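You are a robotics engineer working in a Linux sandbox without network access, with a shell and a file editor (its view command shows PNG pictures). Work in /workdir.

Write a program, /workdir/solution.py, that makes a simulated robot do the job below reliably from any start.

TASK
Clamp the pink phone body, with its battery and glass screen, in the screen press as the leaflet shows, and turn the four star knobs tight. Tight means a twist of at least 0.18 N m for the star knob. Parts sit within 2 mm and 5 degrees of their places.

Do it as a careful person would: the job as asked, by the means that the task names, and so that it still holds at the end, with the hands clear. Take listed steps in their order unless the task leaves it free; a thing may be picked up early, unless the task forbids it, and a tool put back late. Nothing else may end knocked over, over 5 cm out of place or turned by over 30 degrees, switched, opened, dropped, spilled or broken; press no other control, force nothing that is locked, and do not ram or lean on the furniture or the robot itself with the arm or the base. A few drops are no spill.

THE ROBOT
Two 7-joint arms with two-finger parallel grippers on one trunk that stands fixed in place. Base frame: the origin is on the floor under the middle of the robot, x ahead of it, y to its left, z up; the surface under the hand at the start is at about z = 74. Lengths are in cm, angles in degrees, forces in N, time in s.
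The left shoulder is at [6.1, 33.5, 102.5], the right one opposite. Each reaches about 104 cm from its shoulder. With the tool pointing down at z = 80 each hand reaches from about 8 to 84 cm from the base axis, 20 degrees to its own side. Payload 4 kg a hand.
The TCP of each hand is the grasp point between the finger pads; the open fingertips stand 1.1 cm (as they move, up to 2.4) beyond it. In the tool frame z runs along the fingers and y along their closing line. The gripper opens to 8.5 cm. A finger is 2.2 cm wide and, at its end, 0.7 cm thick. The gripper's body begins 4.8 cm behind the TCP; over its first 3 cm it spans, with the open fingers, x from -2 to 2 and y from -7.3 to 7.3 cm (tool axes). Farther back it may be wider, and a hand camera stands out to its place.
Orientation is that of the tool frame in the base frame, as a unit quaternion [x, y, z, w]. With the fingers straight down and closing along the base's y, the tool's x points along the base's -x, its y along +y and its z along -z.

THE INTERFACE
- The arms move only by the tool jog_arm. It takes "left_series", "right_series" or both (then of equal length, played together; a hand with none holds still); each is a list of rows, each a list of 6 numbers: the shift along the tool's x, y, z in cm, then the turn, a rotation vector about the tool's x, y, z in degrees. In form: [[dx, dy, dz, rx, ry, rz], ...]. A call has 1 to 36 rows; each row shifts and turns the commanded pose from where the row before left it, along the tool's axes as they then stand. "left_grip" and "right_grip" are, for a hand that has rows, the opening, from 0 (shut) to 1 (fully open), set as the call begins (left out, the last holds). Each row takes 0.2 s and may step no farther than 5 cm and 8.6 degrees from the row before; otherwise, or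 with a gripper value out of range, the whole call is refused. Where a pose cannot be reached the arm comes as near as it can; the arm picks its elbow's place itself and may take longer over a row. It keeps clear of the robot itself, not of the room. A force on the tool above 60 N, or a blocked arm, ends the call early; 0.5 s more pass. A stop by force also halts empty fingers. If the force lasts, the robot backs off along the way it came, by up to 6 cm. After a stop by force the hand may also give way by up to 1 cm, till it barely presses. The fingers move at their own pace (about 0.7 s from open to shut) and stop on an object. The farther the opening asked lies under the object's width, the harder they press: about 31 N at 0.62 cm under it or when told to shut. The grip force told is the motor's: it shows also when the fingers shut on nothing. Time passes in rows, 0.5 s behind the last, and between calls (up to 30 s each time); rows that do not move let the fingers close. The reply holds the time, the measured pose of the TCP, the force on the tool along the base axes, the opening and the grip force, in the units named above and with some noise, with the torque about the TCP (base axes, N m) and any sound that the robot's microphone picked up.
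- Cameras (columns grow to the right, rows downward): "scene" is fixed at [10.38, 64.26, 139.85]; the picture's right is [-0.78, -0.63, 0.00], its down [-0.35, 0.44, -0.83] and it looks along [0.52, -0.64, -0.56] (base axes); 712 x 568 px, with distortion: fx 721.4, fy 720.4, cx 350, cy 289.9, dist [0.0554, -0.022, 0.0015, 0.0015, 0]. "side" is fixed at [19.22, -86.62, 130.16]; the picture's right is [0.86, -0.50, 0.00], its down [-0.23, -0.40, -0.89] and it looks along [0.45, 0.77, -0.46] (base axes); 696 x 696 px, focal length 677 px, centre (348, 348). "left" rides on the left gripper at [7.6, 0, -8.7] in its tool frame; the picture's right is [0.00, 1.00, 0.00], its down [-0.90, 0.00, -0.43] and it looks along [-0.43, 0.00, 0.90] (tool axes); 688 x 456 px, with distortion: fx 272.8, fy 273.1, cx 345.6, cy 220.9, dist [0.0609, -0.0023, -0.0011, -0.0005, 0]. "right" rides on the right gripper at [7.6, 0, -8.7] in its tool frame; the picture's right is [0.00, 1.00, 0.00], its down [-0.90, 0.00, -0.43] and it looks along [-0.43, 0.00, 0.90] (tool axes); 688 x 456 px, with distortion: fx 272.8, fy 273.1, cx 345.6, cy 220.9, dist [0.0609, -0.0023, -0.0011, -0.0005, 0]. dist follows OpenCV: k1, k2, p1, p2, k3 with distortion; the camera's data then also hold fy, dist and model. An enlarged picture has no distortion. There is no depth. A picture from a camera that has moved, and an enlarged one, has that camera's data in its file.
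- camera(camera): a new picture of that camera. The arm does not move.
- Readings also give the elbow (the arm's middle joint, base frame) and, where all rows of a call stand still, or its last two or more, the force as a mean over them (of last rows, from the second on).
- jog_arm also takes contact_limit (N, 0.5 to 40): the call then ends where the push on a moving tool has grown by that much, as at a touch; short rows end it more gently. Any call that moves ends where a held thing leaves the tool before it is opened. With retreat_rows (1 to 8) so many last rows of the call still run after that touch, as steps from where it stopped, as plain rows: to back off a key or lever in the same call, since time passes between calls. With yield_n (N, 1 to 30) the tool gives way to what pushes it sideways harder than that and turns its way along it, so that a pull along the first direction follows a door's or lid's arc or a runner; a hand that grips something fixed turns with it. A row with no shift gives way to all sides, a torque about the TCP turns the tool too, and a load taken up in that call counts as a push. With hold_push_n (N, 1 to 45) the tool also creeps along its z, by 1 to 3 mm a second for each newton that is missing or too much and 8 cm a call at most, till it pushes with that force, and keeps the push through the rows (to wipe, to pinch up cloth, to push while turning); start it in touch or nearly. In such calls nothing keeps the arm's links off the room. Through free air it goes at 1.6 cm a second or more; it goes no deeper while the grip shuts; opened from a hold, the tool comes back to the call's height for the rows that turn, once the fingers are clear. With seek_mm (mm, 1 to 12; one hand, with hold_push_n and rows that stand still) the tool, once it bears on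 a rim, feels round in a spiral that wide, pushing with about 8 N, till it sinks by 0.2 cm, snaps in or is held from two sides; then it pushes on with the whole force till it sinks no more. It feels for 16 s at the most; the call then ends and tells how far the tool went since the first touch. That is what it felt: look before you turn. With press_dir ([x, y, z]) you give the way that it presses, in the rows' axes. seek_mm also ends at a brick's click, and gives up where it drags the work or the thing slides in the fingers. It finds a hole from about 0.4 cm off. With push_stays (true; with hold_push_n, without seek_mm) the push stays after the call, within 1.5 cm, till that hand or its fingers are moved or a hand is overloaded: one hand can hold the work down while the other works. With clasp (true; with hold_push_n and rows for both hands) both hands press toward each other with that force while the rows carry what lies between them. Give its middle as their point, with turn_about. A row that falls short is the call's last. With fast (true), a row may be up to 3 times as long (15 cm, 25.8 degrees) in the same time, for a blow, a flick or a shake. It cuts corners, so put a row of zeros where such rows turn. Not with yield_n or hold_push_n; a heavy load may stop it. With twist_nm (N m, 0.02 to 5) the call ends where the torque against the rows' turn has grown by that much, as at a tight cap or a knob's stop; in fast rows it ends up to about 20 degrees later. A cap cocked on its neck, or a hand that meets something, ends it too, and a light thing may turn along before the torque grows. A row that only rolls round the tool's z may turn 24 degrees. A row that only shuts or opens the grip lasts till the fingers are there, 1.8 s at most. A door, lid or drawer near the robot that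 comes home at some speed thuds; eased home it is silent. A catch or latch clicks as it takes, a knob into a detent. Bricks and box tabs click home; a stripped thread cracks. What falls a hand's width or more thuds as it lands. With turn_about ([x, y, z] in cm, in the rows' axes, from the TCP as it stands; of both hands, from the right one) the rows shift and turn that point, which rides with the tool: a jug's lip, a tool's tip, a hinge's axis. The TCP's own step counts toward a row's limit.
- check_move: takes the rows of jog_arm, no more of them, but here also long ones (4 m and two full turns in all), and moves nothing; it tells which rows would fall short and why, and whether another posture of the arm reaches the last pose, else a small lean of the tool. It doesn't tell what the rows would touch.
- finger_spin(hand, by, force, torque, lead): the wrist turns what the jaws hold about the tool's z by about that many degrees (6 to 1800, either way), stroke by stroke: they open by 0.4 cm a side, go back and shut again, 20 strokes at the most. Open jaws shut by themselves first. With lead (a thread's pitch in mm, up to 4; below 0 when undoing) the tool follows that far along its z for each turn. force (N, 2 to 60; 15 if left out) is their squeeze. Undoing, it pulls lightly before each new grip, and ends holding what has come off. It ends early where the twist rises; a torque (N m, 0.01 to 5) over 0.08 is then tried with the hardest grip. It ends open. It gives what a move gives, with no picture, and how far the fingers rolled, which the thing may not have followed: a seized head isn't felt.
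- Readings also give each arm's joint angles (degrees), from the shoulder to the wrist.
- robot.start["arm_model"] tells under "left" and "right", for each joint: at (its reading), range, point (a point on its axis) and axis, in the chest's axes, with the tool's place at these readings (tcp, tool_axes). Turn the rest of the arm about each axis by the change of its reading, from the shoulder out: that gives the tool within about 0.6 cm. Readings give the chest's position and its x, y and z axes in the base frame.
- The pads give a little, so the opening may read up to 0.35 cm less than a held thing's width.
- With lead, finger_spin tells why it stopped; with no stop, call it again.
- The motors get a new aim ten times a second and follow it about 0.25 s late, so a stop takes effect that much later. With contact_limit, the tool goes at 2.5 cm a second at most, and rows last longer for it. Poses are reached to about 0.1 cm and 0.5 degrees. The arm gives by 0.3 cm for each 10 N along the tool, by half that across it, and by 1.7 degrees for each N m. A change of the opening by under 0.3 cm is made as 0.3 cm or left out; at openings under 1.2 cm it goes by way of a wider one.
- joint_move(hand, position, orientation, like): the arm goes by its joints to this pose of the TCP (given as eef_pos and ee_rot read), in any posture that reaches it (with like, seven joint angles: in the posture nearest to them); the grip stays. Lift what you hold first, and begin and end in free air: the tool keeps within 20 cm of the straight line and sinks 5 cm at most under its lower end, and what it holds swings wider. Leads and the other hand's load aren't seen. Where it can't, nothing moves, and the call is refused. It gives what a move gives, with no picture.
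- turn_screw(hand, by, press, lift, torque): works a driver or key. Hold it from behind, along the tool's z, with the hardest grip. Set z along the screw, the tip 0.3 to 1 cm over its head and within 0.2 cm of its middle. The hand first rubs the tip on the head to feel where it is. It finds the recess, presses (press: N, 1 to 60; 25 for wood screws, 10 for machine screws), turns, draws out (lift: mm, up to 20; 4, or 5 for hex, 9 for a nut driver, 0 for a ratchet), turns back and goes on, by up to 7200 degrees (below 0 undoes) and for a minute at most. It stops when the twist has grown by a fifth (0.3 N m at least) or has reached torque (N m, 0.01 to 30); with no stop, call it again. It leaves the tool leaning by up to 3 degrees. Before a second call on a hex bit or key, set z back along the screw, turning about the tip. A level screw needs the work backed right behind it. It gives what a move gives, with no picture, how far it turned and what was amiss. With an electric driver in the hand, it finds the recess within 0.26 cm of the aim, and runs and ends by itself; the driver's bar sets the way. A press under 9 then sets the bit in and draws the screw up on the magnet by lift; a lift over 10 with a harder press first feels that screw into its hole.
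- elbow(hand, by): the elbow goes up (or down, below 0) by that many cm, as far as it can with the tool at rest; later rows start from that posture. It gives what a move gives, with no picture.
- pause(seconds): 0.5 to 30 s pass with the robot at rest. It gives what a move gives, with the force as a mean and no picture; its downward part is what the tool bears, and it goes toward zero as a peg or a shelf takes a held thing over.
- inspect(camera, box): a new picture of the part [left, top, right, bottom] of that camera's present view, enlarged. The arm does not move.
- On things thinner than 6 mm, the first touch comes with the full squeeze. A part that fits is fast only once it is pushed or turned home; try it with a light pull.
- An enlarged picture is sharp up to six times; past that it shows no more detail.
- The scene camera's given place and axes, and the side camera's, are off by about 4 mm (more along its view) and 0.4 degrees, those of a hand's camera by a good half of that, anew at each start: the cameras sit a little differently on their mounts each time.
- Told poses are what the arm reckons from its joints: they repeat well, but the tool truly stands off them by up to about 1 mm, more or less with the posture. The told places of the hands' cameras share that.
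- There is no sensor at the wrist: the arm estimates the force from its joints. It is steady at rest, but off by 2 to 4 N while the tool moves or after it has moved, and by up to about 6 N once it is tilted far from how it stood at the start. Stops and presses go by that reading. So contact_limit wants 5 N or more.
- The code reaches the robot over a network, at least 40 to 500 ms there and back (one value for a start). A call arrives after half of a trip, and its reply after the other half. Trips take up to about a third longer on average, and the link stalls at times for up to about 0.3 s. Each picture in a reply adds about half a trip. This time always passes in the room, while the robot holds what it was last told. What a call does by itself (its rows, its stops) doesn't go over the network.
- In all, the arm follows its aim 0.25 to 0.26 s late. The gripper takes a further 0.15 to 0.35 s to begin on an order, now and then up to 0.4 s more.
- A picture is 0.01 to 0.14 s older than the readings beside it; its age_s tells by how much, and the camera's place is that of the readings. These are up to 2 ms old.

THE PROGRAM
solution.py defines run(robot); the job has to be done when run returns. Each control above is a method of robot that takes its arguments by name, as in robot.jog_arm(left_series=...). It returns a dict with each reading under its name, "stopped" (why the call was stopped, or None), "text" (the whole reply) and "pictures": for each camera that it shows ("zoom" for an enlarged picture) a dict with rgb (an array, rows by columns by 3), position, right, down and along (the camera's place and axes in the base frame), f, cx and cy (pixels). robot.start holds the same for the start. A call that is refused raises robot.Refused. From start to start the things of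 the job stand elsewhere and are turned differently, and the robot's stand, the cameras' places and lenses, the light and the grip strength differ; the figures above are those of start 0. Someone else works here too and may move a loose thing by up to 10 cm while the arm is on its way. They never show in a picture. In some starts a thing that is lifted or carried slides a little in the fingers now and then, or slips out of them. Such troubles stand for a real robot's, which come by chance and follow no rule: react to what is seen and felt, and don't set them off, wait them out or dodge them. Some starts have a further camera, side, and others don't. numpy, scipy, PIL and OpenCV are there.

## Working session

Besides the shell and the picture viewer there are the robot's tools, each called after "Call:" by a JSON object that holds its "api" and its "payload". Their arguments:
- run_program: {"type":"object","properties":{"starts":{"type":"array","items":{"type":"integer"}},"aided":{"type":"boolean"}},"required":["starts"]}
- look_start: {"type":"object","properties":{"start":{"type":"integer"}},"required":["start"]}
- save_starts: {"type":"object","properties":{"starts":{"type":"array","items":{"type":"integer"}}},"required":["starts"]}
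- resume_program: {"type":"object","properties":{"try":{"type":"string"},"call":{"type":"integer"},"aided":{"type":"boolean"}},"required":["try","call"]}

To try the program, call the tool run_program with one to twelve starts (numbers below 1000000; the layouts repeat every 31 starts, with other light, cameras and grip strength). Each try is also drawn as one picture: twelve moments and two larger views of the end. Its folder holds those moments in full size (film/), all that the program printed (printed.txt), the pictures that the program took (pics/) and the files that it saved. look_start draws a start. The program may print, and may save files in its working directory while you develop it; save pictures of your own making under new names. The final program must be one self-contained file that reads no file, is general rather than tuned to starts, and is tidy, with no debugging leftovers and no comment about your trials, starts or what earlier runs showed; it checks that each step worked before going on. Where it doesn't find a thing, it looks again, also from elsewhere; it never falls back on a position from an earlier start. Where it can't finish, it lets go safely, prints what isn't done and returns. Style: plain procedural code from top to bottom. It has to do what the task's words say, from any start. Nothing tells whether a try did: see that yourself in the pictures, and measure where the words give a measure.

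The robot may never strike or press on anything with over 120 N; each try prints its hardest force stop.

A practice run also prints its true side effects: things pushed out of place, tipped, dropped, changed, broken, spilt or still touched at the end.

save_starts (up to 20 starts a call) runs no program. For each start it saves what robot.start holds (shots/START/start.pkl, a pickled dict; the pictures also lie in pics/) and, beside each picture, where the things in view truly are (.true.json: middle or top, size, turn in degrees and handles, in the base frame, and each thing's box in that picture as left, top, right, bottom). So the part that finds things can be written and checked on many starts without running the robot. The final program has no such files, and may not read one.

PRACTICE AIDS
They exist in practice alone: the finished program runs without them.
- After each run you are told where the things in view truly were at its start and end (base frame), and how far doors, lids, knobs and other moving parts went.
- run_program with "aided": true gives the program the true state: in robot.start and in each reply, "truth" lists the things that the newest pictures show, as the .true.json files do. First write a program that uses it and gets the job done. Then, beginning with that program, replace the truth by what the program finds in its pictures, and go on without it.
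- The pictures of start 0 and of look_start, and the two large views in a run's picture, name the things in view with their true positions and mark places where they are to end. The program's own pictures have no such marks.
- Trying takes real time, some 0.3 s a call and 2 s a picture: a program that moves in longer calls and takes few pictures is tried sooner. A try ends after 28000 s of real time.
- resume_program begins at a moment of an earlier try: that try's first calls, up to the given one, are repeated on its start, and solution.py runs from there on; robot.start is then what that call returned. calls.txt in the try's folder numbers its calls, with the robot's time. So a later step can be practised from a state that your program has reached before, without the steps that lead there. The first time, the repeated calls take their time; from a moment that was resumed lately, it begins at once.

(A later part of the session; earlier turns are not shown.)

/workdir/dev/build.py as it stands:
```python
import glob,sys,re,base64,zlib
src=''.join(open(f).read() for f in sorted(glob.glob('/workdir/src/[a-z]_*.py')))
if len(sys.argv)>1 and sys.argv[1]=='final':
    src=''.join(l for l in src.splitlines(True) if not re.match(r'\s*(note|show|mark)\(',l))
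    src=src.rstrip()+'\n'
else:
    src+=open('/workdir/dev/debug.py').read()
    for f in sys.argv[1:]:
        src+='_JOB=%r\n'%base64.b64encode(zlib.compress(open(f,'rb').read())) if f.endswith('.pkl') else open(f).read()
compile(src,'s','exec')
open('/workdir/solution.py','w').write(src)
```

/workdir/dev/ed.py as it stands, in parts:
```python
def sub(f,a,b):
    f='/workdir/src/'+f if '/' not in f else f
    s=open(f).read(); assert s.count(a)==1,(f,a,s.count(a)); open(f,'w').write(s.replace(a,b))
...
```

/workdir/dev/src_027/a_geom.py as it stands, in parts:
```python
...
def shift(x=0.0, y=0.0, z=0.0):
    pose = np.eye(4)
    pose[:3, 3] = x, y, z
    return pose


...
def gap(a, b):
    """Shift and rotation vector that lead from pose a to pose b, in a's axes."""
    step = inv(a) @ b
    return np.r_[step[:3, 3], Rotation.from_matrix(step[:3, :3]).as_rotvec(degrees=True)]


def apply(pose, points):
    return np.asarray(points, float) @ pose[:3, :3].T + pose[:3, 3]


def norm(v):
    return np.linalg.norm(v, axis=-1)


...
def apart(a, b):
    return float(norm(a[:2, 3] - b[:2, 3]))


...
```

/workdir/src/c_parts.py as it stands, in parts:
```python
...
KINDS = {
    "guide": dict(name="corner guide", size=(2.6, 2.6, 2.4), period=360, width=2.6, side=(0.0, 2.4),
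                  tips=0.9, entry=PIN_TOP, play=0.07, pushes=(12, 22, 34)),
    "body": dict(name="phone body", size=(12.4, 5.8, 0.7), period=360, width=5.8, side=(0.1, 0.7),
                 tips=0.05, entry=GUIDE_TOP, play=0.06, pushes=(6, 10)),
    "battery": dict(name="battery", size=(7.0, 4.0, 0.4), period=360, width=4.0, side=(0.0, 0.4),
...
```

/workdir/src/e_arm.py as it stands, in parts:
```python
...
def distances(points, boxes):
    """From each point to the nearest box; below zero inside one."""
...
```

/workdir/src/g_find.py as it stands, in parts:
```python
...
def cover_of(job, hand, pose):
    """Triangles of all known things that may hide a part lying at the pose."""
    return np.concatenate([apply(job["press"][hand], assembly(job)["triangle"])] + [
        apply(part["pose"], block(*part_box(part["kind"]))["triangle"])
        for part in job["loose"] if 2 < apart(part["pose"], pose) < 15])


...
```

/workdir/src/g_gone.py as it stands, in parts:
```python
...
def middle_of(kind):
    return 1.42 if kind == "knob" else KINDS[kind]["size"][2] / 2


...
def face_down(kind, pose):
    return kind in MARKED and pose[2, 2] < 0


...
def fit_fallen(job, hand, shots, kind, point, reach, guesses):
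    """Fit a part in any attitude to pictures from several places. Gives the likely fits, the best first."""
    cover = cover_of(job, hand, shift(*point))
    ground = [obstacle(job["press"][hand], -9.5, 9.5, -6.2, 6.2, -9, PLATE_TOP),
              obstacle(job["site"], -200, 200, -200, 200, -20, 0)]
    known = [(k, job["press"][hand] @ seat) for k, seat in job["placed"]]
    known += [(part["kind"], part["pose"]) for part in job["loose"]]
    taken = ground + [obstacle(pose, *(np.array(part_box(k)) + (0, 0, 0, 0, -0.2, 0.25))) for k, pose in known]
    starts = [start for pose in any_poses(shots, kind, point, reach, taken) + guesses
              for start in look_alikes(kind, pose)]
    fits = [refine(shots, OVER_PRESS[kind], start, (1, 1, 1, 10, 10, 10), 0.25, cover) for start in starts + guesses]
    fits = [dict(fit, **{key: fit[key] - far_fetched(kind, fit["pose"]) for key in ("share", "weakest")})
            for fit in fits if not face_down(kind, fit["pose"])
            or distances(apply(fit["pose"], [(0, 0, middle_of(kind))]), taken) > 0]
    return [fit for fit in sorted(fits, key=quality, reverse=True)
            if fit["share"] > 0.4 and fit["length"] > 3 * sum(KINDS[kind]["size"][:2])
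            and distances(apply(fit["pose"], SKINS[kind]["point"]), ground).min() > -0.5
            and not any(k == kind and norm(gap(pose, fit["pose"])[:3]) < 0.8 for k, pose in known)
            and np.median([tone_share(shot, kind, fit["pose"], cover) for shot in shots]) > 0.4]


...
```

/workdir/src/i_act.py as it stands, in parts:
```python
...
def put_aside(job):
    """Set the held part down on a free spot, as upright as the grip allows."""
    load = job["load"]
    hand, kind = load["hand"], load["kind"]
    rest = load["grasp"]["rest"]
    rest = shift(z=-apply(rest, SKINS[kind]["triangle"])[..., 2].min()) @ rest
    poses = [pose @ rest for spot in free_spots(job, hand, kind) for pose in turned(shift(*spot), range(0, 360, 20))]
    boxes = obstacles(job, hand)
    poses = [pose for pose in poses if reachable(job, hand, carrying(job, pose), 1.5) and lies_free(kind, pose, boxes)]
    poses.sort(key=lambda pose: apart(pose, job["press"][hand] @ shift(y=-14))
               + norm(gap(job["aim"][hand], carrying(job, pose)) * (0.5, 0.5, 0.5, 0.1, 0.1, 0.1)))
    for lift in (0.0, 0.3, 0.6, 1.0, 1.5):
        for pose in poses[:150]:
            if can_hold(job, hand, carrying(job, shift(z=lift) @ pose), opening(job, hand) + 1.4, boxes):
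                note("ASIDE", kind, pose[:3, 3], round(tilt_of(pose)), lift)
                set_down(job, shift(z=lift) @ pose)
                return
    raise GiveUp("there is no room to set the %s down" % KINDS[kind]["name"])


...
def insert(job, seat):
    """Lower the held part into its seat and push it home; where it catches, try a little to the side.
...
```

Call:
{"api": "run_program", "payload": {"starts": [31,32,35,38,39,41,42,46,49,52,74,79]}}

```text
start 31: the program ran to its end; ended at 1976 s after 1140 calls; force stops 0; side effects: none; picture: runs/029_start31/film.png
truly, at the start (base frame, cm): corner guide middle [84.9, -25.9, 75.2], turned -129.0 degrees; corner guide middle [75.4, 3.4, 75.2], turned 148.0 degrees; corner guide middle [72.1, -11.4, 75.2], turned 104.0 degrees; corner guide middle [49.2, -25.5, 75.2], turned 4.0 degrees; pink phone body middle [42.9, 14.2, 75.3], turned 25.0 degrees; slim battery middle [46.6, 6.0, 75.2], turned 25.0 degrees; glass screen middle [65.5, 28.4, 75.1], turned -8.0 degrees; foam pad middle [64.3, 19.5, 75.3], turned -8.0 degrees; pressure plate middle [57.4, -20.0, 74.5], turned -81.0 degrees; cross bar middle [69.1, -26.4, 74.5], turned -89.0 degrees; cross bar middle [85.5, -37.1, 74.5], turned -4.0 degrees; star knob middle [71.9, 10.3, 75.0], turned 109.0 degrees; star knob middle [56.1, -35.0, 75.0], turned 80.0 degrees; star knob middle [44.8, -16.8, 75.0], turned 60.0 degrees; star knob middle [71.6, -20.3, 75.0], turned 20.0 degrees; purple cell middle [52.4, -46.5, 77.6], turned -90.0 degrees
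truly, at the end (base frame, cm): corner guide middle [63.3, -5.9, 76.6], turned -90.0 degrees; corner guide middle [58.0, -6.0, 76.6], turned -180.0 degrees; corner guide middle [57.9, 6.0, 76.6], turned 90.0 degrees; corner guide middle [63.3, 6.0, 76.6], turned 0.0 degrees; pink phone body middle [60.6, 0.0, 75.9], turned -89.0 degrees; slim battery middle [60.6, 1.3, 76.0], turned -89.0 degrees; glass screen middle [60.6, 0.0, 76.4], turned -90.0 degrees; foam pad middle [60.6, 0.1, 76.8], turned 90.0 degrees; pressure plate middle [60.6, 0.0, 77.7], turned -89.0 degrees; cross bar middle [60.7, -3.6, 78.7], turned -89.0 degrees; cross bar middle [60.6, 3.7, 78.7], turned 91.0 degrees; star knob middle [55.8, 3.6, 80.7], turned -95.0 degrees; star knob middle [65.4, 3.7, 80.7], turned -31.0 degrees; star knob middle [55.8, -3.6, 80.7], turned -116.0 degrees; star knob middle [65.4, -3.5, 80.7], turned 86.0 degrees; purple cell middle [52.4, -46.5, 77.6], turned -90.0 degrees
Done: the phone is clamped and the four star knobs are tight.
drop:gui drop:bod asid drop:bat asid miss agai drop:gla asid drop:foa asid drop:pla asid drop:bar miss agai drop:bar asid drop:kno asid drop:kno asid asid drop:kno asid asid asid end cpu 306 real 2548

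start 32: the program ran to its end; ended at 987 s after 610 calls; force stops 0; side effects: none; picture: runs/029_start32/film.png
truly, at the start (base frame, cm): corner guide middle [53.7, -10.8, 75.2], turned 179.0 degrees; corner guide middle [45.3, -12.1, 75.2], turned -110.0 degrees; corner guide middle [55.6, -16.6, 75.2], turned -104.0 degrees; corner guide middle [70.1, -28.5, 75.2], turned -87.0 degrees; pink phone body middle [50.8, 22.3, 75.3], turned 1.0 degrees; slim battery middle [51.0, 13.3, 75.2], turned 1.0 degrees; glass screen middle [71.1, 23.0, 75.1], turned 19.0 degrees; foam pad middle [74.1, 14.5, 75.3], turned 19.0 degrees; pressure plate middle [46.4, -39.2, 74.5], turned 137.0 degrees; cross bar middle [75.5, -20.4, 74.5], turned -100.0 degrees; cross bar middle [60.2, -24.6, 74.5], turned 44.0 degrees; star knob middle [68.0, -39.8, 75.0], turned 141.0 degrees; star knob middle [51.9, -0.2, 75.0], turned -50.0 degrees; star knob middle [83.2, -26.3, 75.0], turned -123.0 degrees; star knob middle [93.6, -32.6, 75.0], turned -26.0 degrees; parts rest middle [50.9, 17.8, 74.5], turned -89.0 degrees
truly, at the end (base frame, cm): corner guide middle [41.2, -8.0, 75.3], turned -114.0 degrees; corner guide middle [62.8, 0.9, 76.6], turned 180.0 degrees; corner guide middle [68.2, -11.0, 76.6], turned -90.0 degrees; corner guide middle [62.9, -11.0, 76.6], turned -180.0 degrees; pink phone body middle [65.5, -5.1, 75.9], turned -90.0 degrees; slim battery middle [45.6, -7.0, 74.8], turned -22.0 degrees; glass screen middle [71.1, 23.0, 75.1], turned 19.0 degrees; foam pad middle [74.1, 14.5, 75.3], turned 19.0 degrees; pressure plate middle [46.4, -39.2, 74.5], turned 137.0 degrees; cross bar middle [75.5, -20.4, 74.5], turned -100.0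 degrees; cross bar middle [60.2, -24.6, 74.5], turned 44.0 degrees; star knob middle [68.0, -39.8, 75.0], turned 141.0 degrees; star knob middle [51.9, -0.2, 75.0], turned -50.0 degrees; star knob middle [83.2, -26.3, 75.0], turned -123.0 degrees; star knob middle [93.6, -32.6, 75.0], turned -26.0 degrees; yellow lead middle [45.8, 44.0, 74.2]
Not finished: the battery could not be put in its place. Still to do: battery, glass screen, foam pad, pressure plate, cross bar, star knob, tightening the star knobs.
drop:gui drop:gui asid agai asid drop:bod drop:bat asid asid agai asid agai asid agai asid agai miss agai asid asid agai asid agai end cpu 204 real 1276

start 35: the program ran to its end; ended at 2348 s after 1356 calls; force stops 0; side effects: none; picture: runs/029_start35/film.png
truly, at the start (base frame, cm): corner guide middle [47.9, 8.3, 75.2], turned 40.0 degrees; corner guide middle [91.8, -26.5, 75.2], turned -134.0 degrees; corner guide middle [52.1, -12.6, 75.2], turned -29.0 degrees; corner guide middle [61.9, -10.5, 75.2], turned 67.0 degrees; pink phone body middle [51.6, 33.0, 75.3], turned 13.0 degrees; slim battery middle [53.6, 24.2, 75.2], turned 13.0 degrees; glass screen middle [68.1, 37.6, 75.1], turned 11.0 degrees; foam pad middle [69.9, 28.8, 75.3], turned 11.0 degrees; pressure plate middle [52.6, -19.9, 74.5], turned 171.0 degrees; cross bar middle [47.0, -1.5, 74.5], turned 118.0 degrees; cross bar middle [78.3, 10.9, 74.5], turned -25.0 degrees; star knob middle [78.3, 0.9, 75.0], turned 94.0 degrees; star knob middle [73.1, -13.2, 75.0], turned 23.0 degrees; star knob middle [70.1, -22.8, 75.0], turned 114.0 degrees; star knob middle [79.9, -5.8, 75.0], turned -131.0 degrees; parts rest middle [52.6, 28.6, 74.5], turned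 -77.0 degrees
truly, at the end (base frame, cm): corner guide middle [68.2, -1.0, 76.6], turned -90.0 degrees; corner guide middle [62.9, 10.9, 76.6], turned 89.0 degrees; corner guide middle [68.2, 10.9, 76.6], turned 0.0 degrees; corner guide middle [62.8, -1.0, 76.6], turned -90.0 degrees; pink phone body middle [65.5, 4.9, 75.9], turned -90.0 degrees; slim battery middle [65.6, 6.1, 76.0], turned -90.0 degrees; glass screen middle [65.5, 4.9, 76.4], turned -90.0 degrees; foam pad middle [65.6, 4.8, 76.8], turned -90.0 degrees; pressure plate middle [65.6, 4.9, 77.7], turned 90.0 degrees; cross bar middle [65.5, 1.4, 78.7], turned 90.0 degrees; cross bar middle [65.5, 8.5, 78.7], turned 90.0 degrees; star knob middle [70.3, 8.6, 80.7], turned -84.0 degrees; star knob middle [60.7, 8.6, 80.7], turned -27.0 degrees; star knob middle [60.7, 1.4, 80.7], turned 87.0 degrees; star knob middle [70.3, 1.4, 80.7], turned -17.0 degrees; purple cell middle [57.4, -45.5, 77.6], turned -90.0 degrees
Done: the phone is clamped and the four star knobs are tight.
drop:gui asid asid miss agai retr drop:bod asid drop:bat miss agai nopl miss agai miss agai nopl nopl push drop:gla asid drop:foa asid drop:pla asid drop:bar drop:bar asid asid drop:kno asid asid asid drop:kno asid drop:kno asid asid asid end cpu 443 real 3037

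start 38: the program ran to its end; ended at 2054 s after 1166 calls; force stops 0; side effects: none; picture: runs/029_start38/film.png
truly, at the start (base frame, cm): corner guide middle [49.4, 6.7, 75.2], turned 17.0 degrees; corner guide middle [79.7, -23.4, 75.2], turned -118.0 degrees; corner guide middle [41.0, -2.6, 75.2], turned 8.0 degrees; corner guide middle [36.4, -10.3, 75.2], turned -135.0 degrees; pink phone body middle [49.8, 36.0, 75.3], turned 29.0 degrees; slim battery middle [54.3, 28.1, 75.2], turned 29.0 degrees; glass screen middle [69.3, 35.7, 75.1], turned 3.0 degrees; foam pad middle [69.9, 26.7, 75.3], turned 3.0 degrees; pressure plate middle [58.9, -7.5, 74.5], turned 162.0 degrees; cross bar middle [69.5, -15.6, 74.5], turned 85.0 degrees; cross bar middle [72.8, 4.5, 74.5], turned -2.0 degrees; star knob middle [43.4, 8.6, 75.0], turned 154.0 degrees; star knob middle [73.2, -9.2, 75.0], turned -84.0 degrees; star knob middle [61.9, -24.0, 75.0], turned -78.0 degrees; star knob middle [53.0, -19.1, 75.0], turned -125.0 degrees; parts rest middle [52.0, 32.0, 74.5], turned -61.0 degrees
truly, at the end (base frame, cm): corner guide middle [63.2, 15.9, 76.6], turned 0.0 degrees; corner guide middle [63.2, 4.0, 76.6], turned -90.0 degrees; corner guide middle [57.8, 15.9, 76.6], turned 92.0 degrees; corner guide middle [57.9, 4.0, 76.6], turned -91.0 degrees; pink phone body middle [60.6, 9.9, 75.9], turned -90.0 degrees; slim battery middle [60.6, 11.2, 76.0], turned -90.0 degrees; glass screen middle [60.5, 10.0, 76.4], turned -90.0 degrees; foam pad middle [60.5, 10.0, 76.8], turned -90.0 degrees; pressure plate middle [60.6, 9.9, 77.7], turned 90.0 degrees; cross bar middle [60.5, 6.4, 78.7], turned 90.0 degrees; cross bar middle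 [60.5, 13.6, 78.7], turned 90.0 degrees; star knob middle [65.3, 6.4, 80.7], turned -29.0 degrees; star knob middle [61.2, -37.6, 75.4], turned -75.0 degrees; star knob middle [55.7, 6.4, 80.7], turned -144.0 degrees; star knob middle [65.3, 13.6, 80.7], turned 99.0 degrees; purple cell middle [52.4, -44.5, 77.6], turned -90.0 degrees
Not finished: the fingers cannot get at the star knob. Still to do: star knob, tightening the star knobs.
drop:gui asid retr drop:gui asid drop:bod asid drop:bat asid drop:gla asid asid drop:foa asid drop:pla asid drop:bar drop:bar asid miss agai drop:kno asid drop:kno nopl push nopl push nopl push nopl push nopl push nopl nopl nopl end cpu 450 real 2832

start 39: the program ran to its end; ended at 2092 s after 1174 calls; force stops 0; side effects: none; picture: runs/029_start39/film.png
truly, at the start (base frame, cm): corner guide middle [48.6, -2.2, 75.2], turned 162.0 degrees; corner guide middle [53.2, -40.6, 75.2], turned -118.0 degrees; corner guide middle [81.0, -36.5, 75.2], turned -17.0 degrees; corner guide middle [73.3, -44.7, 75.2], turned 115.0 degrees; pink phone body middle [49.0, 25.2, 75.3], turned 8.0 degrees; slim battery middle [50.2, 16.3, 75.2], turned 8.0 degrees; glass screen middle [68.5, 25.8, 75.1], turned -25.0 degrees; foam pad middle [64.7, 17.6, 75.3], turned -25.0 degrees; pressure plate middle [54.5, -29.4, 74.5], turned 124.0 degrees; cross bar middle [70.5, 0.2, 74.5], turned 2.0 degrees; cross bar middle [68.8, -23.7, 74.5], turned -103.0 degrees; star knob middle [74.3, -13.4, 75.0], turned 20.0 degrees; star knob middle [38.5, -18.8, 75.0], turned 5.0 degrees; star knob middle [44.3, -9.3, 75.0], turned -135.0 degrees; star knob middle [65.2, -29.7, 75.0], turned -132.0 degrees; purple cell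 middle [52.4, -51.5, 77.6], turned -90.0 degrees
truly, at the end (base frame, cm): corner guide middle [63.2, -11.0, 76.6], turned -90.0 degrees; corner guide middle [57.8, -10.9, 76.6], turned 180.0 degrees; corner guide middle [57.9, 1.0, 76.6], turned 90.0 degrees; corner guide middle [63.2, 1.0, 76.6], turned 0.0 degrees; pink phone body middle [60.6, -4.9, 75.9], turned -90.0 degrees; slim battery middle [60.6, -3.7, 76.0], turned -90.0 degrees; glass screen middle [60.5, -5.0, 76.4], turned -90.0 degrees; foam pad middle [60.6, -4.9, 76.8], turned -90.0 degrees; pressure plate middle [60.5, -5.0, 77.7], turned -90.0 degrees; cross bar middle [60.6, -1.4, 78.7], turned 90.0 degrees; cross bar middle [60.6, -8.6, 78.7], turned -90.0 degrees; star knob middle [65.3, -8.6, 80.7], turned -160.0 degrees; star knob middle [55.7, -8.6, 80.7], turned -104.0 degrees; star knob middle [55.7, -1.4, 80.7], turned 142.0 degrees; star knob middle [65.3, -1.4, 80.7], turned 85.0 degrees; purple cell middle [52.4, -51.5, 77.6], turned -90.0 degrees
Done: the phone is clamped and the four star knobs are tight.
drop:gui asid drop:gui asid retr drop:bat agai miss agai agai miss agai asid nopl push nopl nopl push miss agai drop:gla asid drop:foa miss agai asid drop:pla asid drop:bar drop:bar drop:kno asid asid drop:kno asid asid end cpu 395 real 2789

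start 41: the program ran to its end; ended at 2811 s after 1485 calls; force stops 0; side effects: none; picture: runs/029_start41/film.png
truly, at the start (base frame, cm): corner guide middle [82.4, 10.4, 75.2], turned -92.0 degrees; corner guide middle [82.7, -7.4, 75.2], turned -152.0 degrees; corner guide middle [83.8, -39.2, 75.2], turned 110.0 degrees; corner guide middle [49.7, -32.3, 75.2], turned -164.0 degrees; pink phone body middle [51.7, 13.8, 75.3], turned 20.0 degrees; slim battery middle [54.8, 5.3, 75.2], turned 20.0 degrees; glass screen middle [72.8, 21.8, 75.1], turned -8.0 degrees; foam pad middle [71.5, 12.9, 75.3], turned -8.0 degrees; pressure plate middle [56.5, -13.4, 74.5], turned 111.0 degrees; cross bar middle [76.4, -19.5, 74.5], turned 89.0 degrees; cross bar middle [63.7, -30.5, 74.5], turned -84.0 degrees; star knob middle [66.8, -35.5, 75.0], turned -116.0 degrees; star knob middle [49.0, -26.3, 75.0], turned -116.0 degrees; star knob middle [75.1, -31.0, 75.0], turned 105.0 degrees; star knob middle [74.6, -38.4, 75.0], turned 99.0 degrees; parts rest middle [53.3, 9.5, 74.5], turned -70.0 degrees
truly, at the end (base frame, cm): corner guide middle [67.8, 1.0, 76.6], turned 90.0 degrees; corner guide middle [73.1, -10.9, 76.6], turned -90.0 degrees; corner guide middle [73.2, 1.0, 76.6], turned 0.0 degrees; corner guide middle [67.8, -11.0, 76.6], turned -180.0 degrees; pink phone body middle [70.4, -5.0, 75.9], turned -90.0 degrees; slim battery middle [70.4, -3.8, 76.0], turned -90.0 degrees; glass screen middle [70.5, -4.9, 76.4], turned -90.0 degrees; foam pad middle [70.5, -5.0, 76.8], turned -90.0 degrees; pressure plate middle [70.5, -4.9, 77.7], turned -90.0 degrees; cross bar middle [70.6, -1.4, 78.7], turned -90.0 degrees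; cross bar middle [70.5, -8.6, 78.7], turned -91.0 degrees; star knob middle [75.3, -8.6, 80.7], turned 97.0 degrees; star knob middle [75.3, -1.4, 80.7], turned 0.0 degrees; star knob middle [65.7, -1.4, 80.7], turned -36.0 degrees; star knob middle [65.7, -8.6, 80.7], turned -41.0 degrees; yellow lead middle [50.8, 44.0, 74.2]
Done: the phone is clamped and the four star knobs are tight.
drop:gui drop:gui asid asid drop:bod asid retr drop:bat miss agai nopl push nopl push nopl push nopl push asid drop:gla asid drop:foa drop:pla asid drop:bar drop:bar asid drop:kno asid asid asid agai drop:kno nopl push asid asid agai end cpu 609 real 3557

start 42: the program ran to its end; ended at 1583 s after 1034 calls; force stops 0; side effects: none; picture: runs/029_start42/film.png
truly, at the start (base frame, cm): corner guide middle [49.1, 11.0, 75.2], turned -141.0 degrees; corner guide middle [77.2, -4.6, 75.2], turned -116.0 degrees; corner guide middle [76.3, -15.5, 75.2], turned -71.0 degrees; corner guide middle [53.3, 0.0, 75.2], turned 12.0 degrees; pink phone body middle [55.5, 36.0, 75.3], turned 10.0 degrees; slim battery middle [57.0, 27.1, 75.2], turned 10.0 degrees; glass screen middle [71.5, 30.7, 75.1], turned 21.0 degrees; foam pad middle [74.7, 22.3, 75.3], turned 21.0 degrees; pressure plate middle [40.9, -23.5, 74.5], turned 14.0 degrees; cross bar middle [55.0, 9.5, 74.5], turned 176.0 degrees; cross bar middle [62.6, -19.7, 74.5], turned -52.0 degrees; star knob middle [76.8, 6.0, 75.0], turned -109.0 degrees; star knob middle [40.1, 0.7, 75.0], turned -5.0 degrees; star knob middle [45.4, -7.1, 75.0], turned -59.0 degrees; star knob middle [75.6, -20.3, 75.0], turned 79.0 degrees; parts rest middle [56.3, 31.5, 74.5], turned -80.0 degrees
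truly, at the end (base frame, cm): corner guide middle [68.2, -1.0, 76.6], turned -90.0 degrees; corner guide middle [68.2, 10.9, 76.6], turned 0.0 degrees; corner guide middle [62.8, -1.0, 76.6], turned 180.0 degrees; corner guide middle [62.9, 10.9, 76.6], turned 90.0 degrees; pink phone body middle [65.6, 4.9, 75.9], turned -90.0 degrees; slim battery middle [65.6, 6.1, 76.1], turned -90.0 degrees; glass screen middle [65.5, 5.0, 76.4], turned -90.0 degrees; foam pad middle [65.5, 5.0, 76.8], turned -90.0 degrees; pressure plate middle [65.6, 5.0, 77.7], turned -90.0 degrees; cross bar middle [65.5, 8.6, 78.7], turned -90.0 degrees; cross bar middle [65.6, 1.4, 78.7], turned -90.0 degrees; star knob middle [70.3, 1.4, 80.7], turned 163.0 degrees; star knob middle [60.7, 8.6, 80.7], turned -147.0 degrees; star knob middle [70.3, 8.6, 80.7], turned 156.0 degrees; star knob middle [60.7, 1.4, 80.7], turned -31.0 degrees; purple cell middle [57.4, -45.5, 77.6], turned -90.0 degrees
Done: the phone is clamped and the four star knobs are tight.
drop:gui drop:gui asid drop:gui asid drop:bod asid drop:bat asid asid drop:foa asid drop:pla asid agai drop:bar drop:bar drop:kno asid asid asid end cpu 242 real 2089

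start 46: the program ran to its end; ended at 2551 s after 1166 calls; force stops 0; side effects: none; picture: runs/029_start46/film.png
truly, at the start (base frame, cm): corner guide middle [41.3, 11.4, 75.2], turned -45.0 degrees; corner guide middle [52.7, -4.2, 75.2], turned -160.0 degrees; corner guide middle [72.6, -21.6, 75.2], turned 127.0 degrees; corner guide middle [70.4, 9.0, 75.2], turned -177.0 degrees; pink phone body middle [47.5, 37.6, 75.3], turned -9.0 degrees; slim battery middle [46.1, 28.7, 75.2], turned -9.0 degrees; glass screen middle [69.7, 38.6, 75.1], turned -21.0 degrees; foam pad middle [66.5, 30.2, 75.3], turned -21.0 degrees; pressure plate middle [54.3, -26.4, 74.5], turned -165.0 degrees; cross bar middle [64.4, -5.9, 74.5], turned -56.0 degrees; cross bar middle [83.5, -22.9, 74.5], turned 147.0 degrees; star knob middle [45.4, -8.8, 75.0], turned -126.0 degrees; star knob middle [59.1, -14.7, 75.0], turned 120.0 degrees; star knob middle [65.1, -13.7, 75.0], turned 104.0 degrees; star knob middle [73.0, -14.5, 75.0], turned 141.0 degrees; parts rest middle [46.8, 33.2, 74.5], turned -99.0 degrees
truly, at the end (base frame, cm): corner guide middle [57.8, 4.1, 76.6], turned -89.0 degrees; corner guide middle [57.8, 16.0, 76.6], turned -180.0 degrees; corner guide middle [63.2, 16.0, 76.6], turned 0.0 degrees; corner guide middle [63.2, 4.1, 76.6], turned -90.0 degrees; pink phone body middle [60.5, 10.0, 75.9], turned -90.0 degrees; slim battery middle [60.6, 11.2, 76.1], turned -90.0 degrees; glass screen middle [60.5, 10.1, 76.4], turned -90.0 degrees; foam pad middle [60.5, 10.1, 76.8], turned -91.0 degrees; pressure plate middle [60.6, 10.1, 77.6], turned -90.0 degrees; cross bar middle [60.4, 6.4, 78.6], turned -89.0 degrees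; cross bar middle [60.5, 13.7, 78.6], turned -90.0 degrees; star knob middle [55.7, 6.4, 80.7], turned 98.0 degrees; star knob middle [65.3, 6.4, 80.7], turned -30.0 degrees; star knob middle [54.8, 8.3, 76.8], turned -13.0 degrees; star knob middle [55.7, 13.6, 80.7], turned 36.0 degrees; purple cell middle [52.4, -44.5, 77.6], turned -90.0 degrees
Not finished: the fingers cannot get at the star knob. Still to do: star knob, tightening the star knobs.
drop:gui asid drop:gui asid drop:bod asid drop:bat nopl nopl push drop:gla asid drop:foa asid drop:pla asid drop:bar drop:bar asid drop:kno drop:kno asid asid asid agai asid drop:kno nopl nopl nopl nopl nopl nopl nopl nopl end cpu 832 real 3527

start 49: the program ran to its end; ended at 2044 s after 1119 calls; force stops 0; side effects: none; picture: runs/029_start49/film.png
truly, at the start (base frame, cm): corner guide middle [72.6, -20.7, 75.2], turned -141.0 degrees; corner guide middle [46.1, -1.1, 75.2], turned -136.0 degrees; corner guide middle [81.6, -33.6, 75.2], turned 41.0 degrees; corner guide middle [67.4, -43.2, 75.2], turned -163.0 degrees; pink phone body middle [43.4, 15.9, 75.3], turned 33.0 degrees; slim battery middle [48.4, 8.4, 75.2], turned 33.0 degrees; glass screen middle [68.5, 22.9, 75.1], turned -4.0 degrees; foam pad middle [67.9, 13.9, 75.3], turned -4.0 degrees; pressure plate middle [43.1, -34.6, 74.5], turned 16.0 degrees; cross bar middle [67.5, -32.4, 74.5], turned -14.0 degrees; cross bar middle [45.1, -11.9, 74.5], turned 112.0 degrees; star knob middle [75.5, -29.7, 75.0], turned 164.0 degrees; star knob middle [54.9, -36.0, 75.0], turned -136.0 degrees; star knob middle [71.5, -1.4, 75.0], turned -27.0 degrees; star knob middle [64.8, -22.5, 75.0], turned 117.0 degrees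; purple cell middle [52.4, -51.5, 77.6], turned -90.0 degrees
truly, at the end (base frame, cm): corner guide middle [63.1, -10.9, 76.6], turned -90.0 degrees; corner guide middle [63.0, 1.0, 76.6], turned 1.0 degrees; corner guide middle [57.7, 0.9, 76.6], turned 90.0 degrees; corner guide middle [57.8, -11.0, 76.6], turned 180.0 degrees; pink phone body middle [60.4, -5.0, 75.9], turned -89.0 degrees; slim battery middle [60.4, -3.9, 76.0], turned -89.0 degrees; glass screen middle [60.4, -5.0, 76.4], turned -90.0 degrees; foam pad middle [60.4, -5.0, 76.8], turned -90.0 degrees; pressure plate middle [60.5, -5.0, 77.7], turned 90.0 degrees; cross bar middle [60.4, -1.4, 78.7], turned 90.0 degrees; cross bar middle [60.5, -8.6, 78.7], turned 91.0 degrees; star knob middle [65.2, -8.6, 80.7], turned 80.0 degrees; star knob middle [65.2, -1.4, 80.7], turned 85.0 degrees; star knob middle [66.2, -5.2, 76.4], turned -114.0 degrees; star knob middle [55.6, -8.6, 80.7], turned 144.0 degrees; purple cell middle [52.4, -51.5, 77.6], turned -90.0 degrees
Not finished: the fingers cannot get at the star knob. Still to do: star knob, tightening the star knobs.
drop:gui asid drop:gui asid drop:bod asid drop:bat asid agai drop:gla asid drop:foa asid drop:pla asid drop:bar drop:bar agai drop:kno asid asid drop:kno asid asid asid drop:kno nopl nopl nopl nopl nopl nopl nopl nopl end cpu 895 real 3286

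start 52: the program ran to its end; ended at 1279 s after 848 calls; force stops 0; side effects: none; picture: runs/029_start52/film.png
truly, at the start (base frame, cm): corner guide middle [48.2, 15.2, 75.2], turned 68.0 degrees; corner guide middle [46.3, -29.2, 75.2], turned 69.0 degrees; corner guide middle [54.4, 11.5, 75.2], turned 12.0 degrees; corner guide middle [54.8, -18.2, 75.2], turned 156.0 degrees; pink phone body middle [55.0, 32.7, 75.3], turned -22.0 degrees; slim battery middle [51.7, 24.3, 75.2], turned -22.0 degrees; glass screen middle [75.2, 34.0, 75.1], turned -20.0 degrees; foam pad middle [72.1, 25.6, 75.3], turned -20.0 degrees; pressure plate middle [41.9, 4.5, 74.5], turned 156.0 degrees; cross bar middle [84.1, -28.3, 74.5], turned 178.0 degrees; cross bar middle [66.1, -16.7, 74.5], turned 160.0 degrees; star knob middle [79.6, -20.6, 75.0], turned 0.0 degrees; star knob middle [59.4, -23.9, 75.0], turned 78.0 degrees; star knob middle [76.7, -11.0, 75.0], turned 141.0 degrees; star knob middle [73.9, -29.1, 75.0], turned 143.0 degrees; parts rest middle [53.3, 28.5, 74.5], turned -112.0 degrees
truly, at the end (base frame, cm): corner guide middle [62.8, 11.0, 76.6], turned 179.0 degrees; corner guide middle [68.2, -1.0, 76.6], turned 0.0 degrees; corner guide middle [68.2, 10.9, 76.6], turned 0.0 degrees; corner guide middle [62.8, -1.0, 76.6], turned -180.0 degrees; pink phone body middle [65.6, 5.0, 75.9], turned -90.0 degrees; slim battery middle [65.6, 6.1, 76.1], turned -90.0 degrees; glass screen middle [65.4, 4.9, 76.4], turned -90.0 degrees; foam pad middle [65.5, 5.0, 76.8], turned -90.0 degrees; pressure plate middle [65.6, 5.0, 77.7], turned 90.0 degrees; cross bar middle [65.6, 1.4, 78.7], turned -90.0 degrees; cross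 bar middle [65.5, 8.6, 78.7], turned -90.0 degrees; star knob middle [70.3, 1.4, 80.7], turned -75.0 degrees; star knob middle [60.7, 8.6, 80.7], turned -26.0 degrees; star knob middle [70.3, 8.6, 80.7], turned 36.0 degrees; star knob middle [60.7, 1.4, 80.7], turned 30.0 degrees; purple cell middle [57.4, -45.5, 77.6], turned -90.0 degrees
Done: the phone is clamped and the four star knobs are tight.
drop:gui drop:gui asid drop:bod asid drop:bat drop:gla asid drop:foa drop:pla drop:bar nopl nopl push nopl nopl push drop:bar asid end cpu 204 real 1765

start 74: the program ran to its end; ended at 2129 s after 1270 calls; force stops 0; side effects: none; picture: runs/029_start74/film.png
truly, at the start (base frame, cm): corner guide middle [49.4, -9.0, 75.2], turned -25.0 degrees; corner guide middle [73.9, -21.9, 75.2], turned 71.0 degrees; corner guide middle [47.1, 1.6, 75.2], turned -9.0 degrees; corner guide middle [71.9, 8.9, 75.2], turned -1.0 degrees; pink phone body middle [39.5, 20.4, 75.3], turned 35.0 degrees; slim battery middle [44.6, 13.0, 75.2], turned 35.0 degrees; glass screen middle [71.9, 29.2, 75.1], turned -14.0 degrees; foam pad middle [69.8, 20.4, 75.3], turned -14.0 degrees; pressure plate middle [59.6, -28.8, 74.5], turned -173.0 degrees; cross bar middle [84.4, -29.7, 74.5], turned 31.0 degrees; cross bar middle [64.4, -21.2, 74.5], turned -99.0 degrees; star knob middle [74.8, -1.8, 75.0], turned 30.0 degrees; star knob middle [37.2, -19.5, 75.0], turned 22.0 degrees; star knob middle [47.6, -29.7, 75.0], turned 57.0 degrees; star knob middle [70.9, -9.7, 75.0], turned 53.0 degrees; purple cell middle [56.6, -46.5, 77.6], turned -90.0 degrees
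truly, at the end (base frame, cm): corner guide middle [63.2, 6.1, 76.6], turned 0.0 degrees; corner guide middle [57.9, -5.9, 76.6], turned 179.0 degrees; corner guide middle [57.8, 6.0, 76.6], turned 90.0 degrees; corner guide middle [63.2, -5.9, 76.6], turned 0.0 degrees; pink phone body middle [60.5, 0.1, 75.9], turned -90.0 degrees; slim battery middle [60.5, 1.3, 76.1], turned -90.0 degrees; glass screen middle [60.5, 0.1, 76.4], turned -89.0 degrees; foam pad middle [60.5, 0.1, 76.8], turned -90.0 degrees; pressure plate middle [60.6, 0.1, 77.6], turned -90.0 degrees; cross bar middle [60.5, 3.7, 78.6], turned 90.0 degrees; cross bar middle [60.6, -3.6, 78.6], turned -90.0 degrees; star knob middle [55.7, 3.7, 80.7], turned 33.0 degrees; star knob middle [55.7, -3.5, 80.7], turned -32.0 degrees; star knob middle [65.3, -3.5, 80.7], turned -95.0 degrees; star knob middle [65.3, 3.7, 80.7], turned -92.0 degrees; purple cell middle [52.4, -46.5, 77.6], turned -90.0 degrees
Done: the phone is clamped and the four star knobs are tight.
drop:gui asid asid drop:gui asid drop:gui drop:bod asid drop:bat agai asid drop:gla asid drop:foa asid drop:pla asid drop:bar asid drop:bar drop:kno asid asid drop:kno asid drop:kno asid drop:kno asid asid end cpu 370 real 2814

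start 79: the program ran to its end; ended at 1770 s after 1034 calls; force stops 0; side effects: none; picture: runs/029_start79/film.png
truly, at the start (base frame, cm): corner guide middle [42.5, -12.2, 75.2], turned -116.0 degrees; corner guide middle [53.6, -4.9, 75.2], turned -179.0 degrees; corner guide middle [54.2, -15.9, 75.2], turned -66.0 degrees; corner guide middle [69.9, -24.1, 75.2], turned 95.0 degrees; pink phone body middle [45.9, 11.4, 75.3], turned 24.0 degrees; slim battery middle [49.6, 3.2, 75.2], turned 24.0 degrees; glass screen middle [68.2, 23.8, 75.1], turned 4.0 degrees; foam pad middle [68.9, 14.8, 75.3], turned 4.0 degrees; pressure plate middle [53.2, -36.2, 74.5], turned 8.0 degrees; cross bar middle [69.0, -17.9, 74.5], turned 85.0 degrees; cross bar middle [57.9, -44.7, 74.5], turned -102.0 degrees; star knob middle [65.1, -26.2, 75.0], turned -17.0 degrees; star knob middle [57.1, -21.5, 75.0], turned -62.0 degrees; star knob middle [83.6, -38.2, 75.0], turned -26.0 degrees; star knob middle [86.7, -32.6, 75.0], turned -80.0 degrees; purple cell middle [57.4, -51.5, 77.6], turned -90.0 degrees
truly, at the end (base frame, cm): corner guide middle [68.2, 1.0, 76.6], turned 90.0 degrees; corner guide middle [62.8, -10.9, 76.6], turned 180.0 degrees; corner guide middle [68.1, -10.9, 76.6], turned -90.0 degrees; corner guide middle [62.8, 1.0, 76.6], turned 90.0 degrees; pink phone body middle [65.4, -5.0, 75.9], turned -90.0 degrees; slim battery middle [65.5, -3.8, 76.1], turned -90.0 degrees; glass screen middle [65.5, -4.9, 76.4], turned -90.0 degrees; foam pad middle [65.5, -4.9, 76.8], turned -90.0 degrees; pressure plate middle [65.5, -5.0, 77.7], turned 90.0 degrees; cross bar middle [65.5, -8.6, 78.7], turned 90.0 degrees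; cross bar middle [65.5, -1.3, 78.7], turned 90.0 degrees; star knob middle [60.7, -8.6, 80.7], turned -159.0 degrees; star knob middle [60.7, -1.4, 80.7], turned -95.0 degrees; star knob middle [70.3, -8.6, 80.7], turned 17.0 degrees; star knob middle [70.3, -1.4, 80.7], turned 95.0 degrees; yellow lead middle [45.8, 44.0, 74.2]
Done: the phone is clamped and the four star knobs are tight.
retr drop:gui asid drop:bod nopl asid drop:bat drop:gla asid drop:foa asid drop:pla asid drop:bar nopl nopl push drop:bar asid drop:kno asid drop:kno asid asid drop:kno asid asid end cpu 260 real 2447
```

```bash
cd /workdir; python dev/build.py final; grep -E "PLAN|PLACED|DROP|ASIDE|fallen|AGAIN|MISSED|SLIP|UNSEAT|not there" runs/029_start32/log.txt | sed 's/  */ /g; s/\[ /[/g; s/ \]/]/g; s/ [0-9]*s\]/]/; s/-0\. /0 /g; s/0\. /0 /g' | cut -c1-120
```

```text
[62] PLAN guide right [0 0.3 -3.33 0 0 90.] 4.0 [70.14 -28.36 73.96] 0 ['seat']
[73] DROP guide 15
[74] SLIPPED guide [69.73 -22.52 79.91]
[76] UNSEATED guide
[88] fallen guide [67.07 -25.2 74.07] 0 -163 0.94 0.92 0.93 [0 0 0 -0.7 -0.1 -0.2]
[88] PLAN guide right [-0.3 0 -3.33 0 0 0.] 4.0 [67.07 -25.2 73.96] 0 ['seat']
[113] PLACED guide [-0.01 0.04 0.01 0.15 0.01 0.74] 0.89 0.85 1.0
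[113] PLAN guide right [0 0.3 -3.33 0 0 90.] 4.0 [55.49 -16.55 73.93] 0 ['seat']
[129] SLIPPED guide [68.4 -10.96 80.26]
[133] PLACED guide [-0.04 0.01 0 0.07 0.1 -0.27] 0.87 0.65 1.0
[133] PLAN guide left [-0.3 0 -3.33 0 0 -180.] 4.0 [45.27 -12.11 73.93] 0 ['seat']
[159] PLACED guide [0 -0.02 -0.03 -0.37 0.06 -0.67] 0.87 0.81 1.0
[159] PLAN guide right [0 0.3 -3.33 0 0 -90.] 4.0 [53.64 -10.77 73.93] 0 ['seat']
[171] DROP guide 7
[172] SLIPPED guide [59.32 -3.29 86.3]
[174] UNSEATED guide
[186] not there guide [63. -12.6 76.54]
[192] fallen guide [68.09 -0.18 76.45] 86 -1 0.63 0.69 0.43 [0.2 0 2.4 -130.7 -122.8 0.4]
[192] PLAN guide left [0 -1.57 -2.05 -37.5 37.5 84.22] 4.0 [68.09 -0.18 76.45] 86 []
[203] ASIDE guide [53.45 -6.97 73.96] 0 0.3
[209] PLAN guide left [0 0.3 -3.33 0 0 -90.] 4.0 [53.4 -6.93 73.93] 0 ['seat']
[211] AGAIN guide
[224] fallen guide [53.95 -5.8 74.71] 90 -30 0.91 0.88 0.73 [0 0 0 0.1 0.2 -0.1]
[224] PLAN guide right [-1.27 1.27 -2.24 23.51 56.77 -40.73] 5.05 [52.74 -7.87 74.7] 90 []
[234] ASIDE guide [53.46 -6.91 74.11] 10 0.0
[240] PLAN guide right [-0.3 0 -3.33 0 0 0.] 4.0 [53.49 -6.9 73.96] 0 ['seat']
[265] PLACED guide [0.01 -0.03 -0.02 -0.09 0.3 0.42] 0.87 0.87 1.0
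[265] PLAN body left [0 0 -2.03 0 0 -180.] 7.2 [50.75 22.31 74.93] 0 ['seat']
[277] DROP body 11
[278] SLIPPED body [60.56 4.07 82.99]
[280] UNSEATED body
[292] fallen body [61.46 10.31 74.02] 2 -28 0.84 0.82 0.78 [0 0 -0.1 2.8 0.1 0.1]
[292] PLAN body left [0 0 -2.03 0 0 -180.] 7.2 [61.46 10.31 73.93] 0 ['seat']
[317] PLACED body [0.04 0 0.04 0.4 -0.21 0.35] 0.85 0.67 0.88
[317] PLAN battery left [0 0 -2.41 0 0 -180.] 5.4 [50.95 13.28 74.92] 0 ['seat']
[328] DROP battery 13
[329] SLIPPED battery [58.23 4.71 83.3]
[331] UNSEATED battery
[343] fallen battery [57.01 7.31 74.69] 22 -19 0.82 0.82 0.67 [0 0 0 -0.6 -0.4 -0.2]
[343] PLAN battery left [0 -0.35 -2. 0 -17.52 -179.15] 5.4 [57.01 7.31 74.69] 22 []
[353] ASIDE battery [45.45 -6.96 74.37] 11 0.0
[372] fallen battery [45.51 -6.94 74.58] 9 -22 0.86 0.86 0.84 [0 0 0 1.8 -0.3 -0.]
[372] PLAN battery left [0 0 -2.41 0 0 -180.] 5.4 [45.51 -6.94 74.58] 9 []
[383] ASIDE battery [45.45 -6.96 73.98] 0 0.0
[389] PLAN battery left [0 0 -2.41 0 0 -180.] 5.4 [45.42 -6.96 73.93] 0 ['seat']
[391] AGAIN battery
[404] fallen battery [45.51 -6.92 74.58] 9 -21 0.87 0.88 0.85 [0 0 0.1 1.9 0.4 -0.]
[404] PLAN battery left [0 0 -2.41 0 0 -180.] 5.4 [45.51 -6.92 74.58] 9 []
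[415] ASIDE battery [45.45 -6.96 73.98] 0 0.0
[421] PLAN battery left [0 0 -2.41 0 0 -180.] 5.4 [45.51 -6.97 73.93] 0 ['seat']
[423] AGAIN battery
[436] fallen battery [45.52 -6.89 74.61] 9 -21 0.83 0.84 0.76 [0 0 0 1.8 -0.3 -0.]
[436] PLAN battery left [0 0 -2.41 0 0 -180.] 5.4 [45.52 -6.89 74.61] 9 []
[447] ASIDE battery [45.45 -6.96 73.98] 0 0.0
[453] PLAN battery left [0 0 -2.41 0 0 -180.] 5.4 [45.51 -6.91 73.93] 0 ['seat']
[455] AGAIN battery
[468] fallen battery [45.53 -6.91 74.57] 9 -21 0.86 0.86 0.83 [0 0 0 1.7 -0.3 0.1]
[468] PLAN battery left [0 0 -2.41 0 0 -180.] 5.4 [45.53 -6.91 74.57] 9 []
[479] ASIDE battery [45.45 -6.96 73.98] 0 0.0
[485] PLAN battery left [0 0 -2.41 0 0 -180.] 5.4 [45.47 -6.94 73.93] 0 ['seat']
[487] AGAIN battery
[500] fallen battery [45.45 -6.92 74.6] 9 -21 0.85 0.86 0.82 [0 0 0 1.4 -0.3 0.1]
[500] PLAN battery left [0 0 -2.41 0 0 -180.] 5.4 [45.45 -6.92 74.6] 9 []
[510] MISSED battery
[511] AGAIN battery
[524] fallen battery [45.69 -6.53 74.58] 9 -22 0.85 0.88 0.79 [0 0 0 2.3 -0.2 -0.1]
[524] PLAN battery right [0 0 -2.41 0 0 -180.] 5.4 [45.69 -6.53 74.58] 9 []
[534] ASIDE battery [45.46 -6.91 74.02] 0 0.0
[535] SLIPPED battery [45.41 -6.87 78.91]
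[549] fallen battery [45.41 -6.93 74.55] 8 -21 0.83 0.86 0.75 [0 0 0 1.8 -0.4 -0.1]
[549] PLAN battery right [0 0 -2.41 0 0 -180.] 5.4 [45.41 -6.93 74.55] 8 []
[559] ASIDE battery [45.46 -6.91 74.02] 0 0.0
[565] PLAN battery right [0 0 -2.41 0 0 -180.] 5.4 [45.47 -6.88 73.96] 0 ['seat']
[567] AGAIN battery
[579] fallen battery [45.55 -6.84 74.48] 8 -22 0.85 0.83 0.83 [0 0 -0.1 2.2 -0.4 -0.1]
[579] PLAN battery right [0 0 -2.41 0 0 -180.] 5.4 [45.55 -6.84 74.48] 8 []
[589] ASIDE battery [45.46 -6.91 74.02] 0 0.0
[595] PLAN battery right [0 0 -2.41 0 0 -180.] 5.4 [45.54 -6.87 73.96] 0 ['seat']
[597] AGAIN battery
[609] fallen battery [45.52 -6.89 74.56] 9 -22 0.83 0.86 0.75 [0 0 0 1.2 -0.1 0.1]
```

```bash
cd /workdir; python - <<'E'
import sys; sys.path.insert(0,'dev')
from ed import *
sub('g_gone.py','''    cover = cover_of(job, hand, shift(*point))
''','''    cover, middle = cover_of(job, hand, shift(*point)), np.array([[0, 0, middle_of(kind)]])
''')
sub('g_gone.py','''            for fit in fits if not face_down(kind, fit["pose"])
            or distances(apply(fit["pose"], [(0, 0, middle_of(kind))]), taken) > 0]''','''            for fit in fits if not face_down(kind, fit["pose"]) or distances(apply(fit["pose"], middle), taken) > 0]''')
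sub('g_gone.py','''            and not any(k == kind and norm(gap(pose, fit["pose"])[:3]) < 0.8 for k, pose in known)
''','''            and all(norm(apply(pose, middle) - apply(fit["pose"], middle)) > 0.75 * KINDS[kind]["size"][2]
                    for k, pose in known if k == kind)
''')
sub('i_act.py','''    poses.sort(key=lambda pose: apart(pose, job["press"][hand] @ shift(y=-14))
''','''    poses.sort(key=lambda pose: apart(pose, job["press"][hand] @ shift(y=-14))
               + 40 * (apart(pose, job["aim"][hand] @ load["pose"]) < 7)
''')
sub('i_act.py','"""Set the held part down on a free spot, as upright as the grip allows."""','"""Set the held part down on another, free spot, as upright as the grip allows."""')
E
tail -n 22 runs/029_start38/log.txt | sed 's/  */ /g' | cut -c1-130; F=""; for s in 38 46 49; do F="$F $(ls runs/029_start$s/dbg_*fallen?_knob.jpg | tail -n 3)"; done; python dev/mont.py view/a.png 3 0.65 $F
```

```text
[1041 1706s] PUSH knob left [ 59.6 -30.69 77.91] 30 [ 0.68 -1.88 0. ]
[1048 1740s] pushed [ 0.2 -1.69 0.96 0.2 -0.03 0.09] [ 1.2 0.7 -2.8]
[1063 1768s] fallen knob [ 61.89 -35.11 75.33] 90 107 0.81 0.78 0.8 [ 0. 0.1 0. 2.2 -0.1 -63.2]
[1063 1768s] NOPLAN knob
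[1063 1768s] PUSH knob left [ 60.03 -31.69 77.99] 30 [ 0.05 -2. 0. ]
[1070 1797s] pushed [-2.04 0.13 0.5 -0.18 -0.03 0.17] [0.8 0.9 0.9]
[1085 1824s] fallen knob [ 61.42 -33.97 75.47] 90 106 0.79 0.76 0.78 [ 0. -0.1 -0. 0.5 -1. -119.2]
[1085 1824s] NOPLAN knob
[1085 1824s] PUSH knob left [ 58.2 -31.15 78.04] 30 [ 1.44 -1.38 0. ]
[1092 1859s] pushed [ 1.76 -0.07 0.93 0.04 -0.12 -0.04] [-0.2 2.3 0.6]
[1107 1887s] fallen knob [ 61.56 -34.78 75.39] 89 -76 0.74 0.7 0.72 [ 0. 0. -0. 3.3 1.2 -172.9]
[1107 1887s] NOPLAN knob
[1107 1887s] PUSH knob left [ 59.84 -31.26 78.16] 30 [ 0.47 -1.94 0. ]
[1114 1919s] pushed [-1.79 -0.02 0.85 0.03 -0.17 0.24] [ 0.2 1. -1.1]
[1129 1946s] fallen knob [ 62.16 -37.32 75.52] 89 -75 0.78 0.76 0.78 [ 0. -0.1 0. -0.1 -2.1 176.8]
[1129 1946s] NOPLAN knob
[1141 1977s] fallen knob [ 62.18 -37.29 75.46] 90 -75 0.78 0.77 0.78 [-0. 0. -0. 0.2 0.7 -1.9]
[1141 1977s] NOPLAN knob
[1153 2011s] fallen knob [ 62.18 -37.29 75.45] 90 106 0.75 0.75 0.75 [ -0. 0. -0. -1.1 0.8 -61.8]
[1153 2011s] NOPLAN knob
[1165 2045s] fallen knob [ 62.17 -37.29 75.45] 90 -75 0.8 0.79 0.81 [-0.1 0. 0.1 -2.6 0.6 -1. ]
[1166 2054s] END
```

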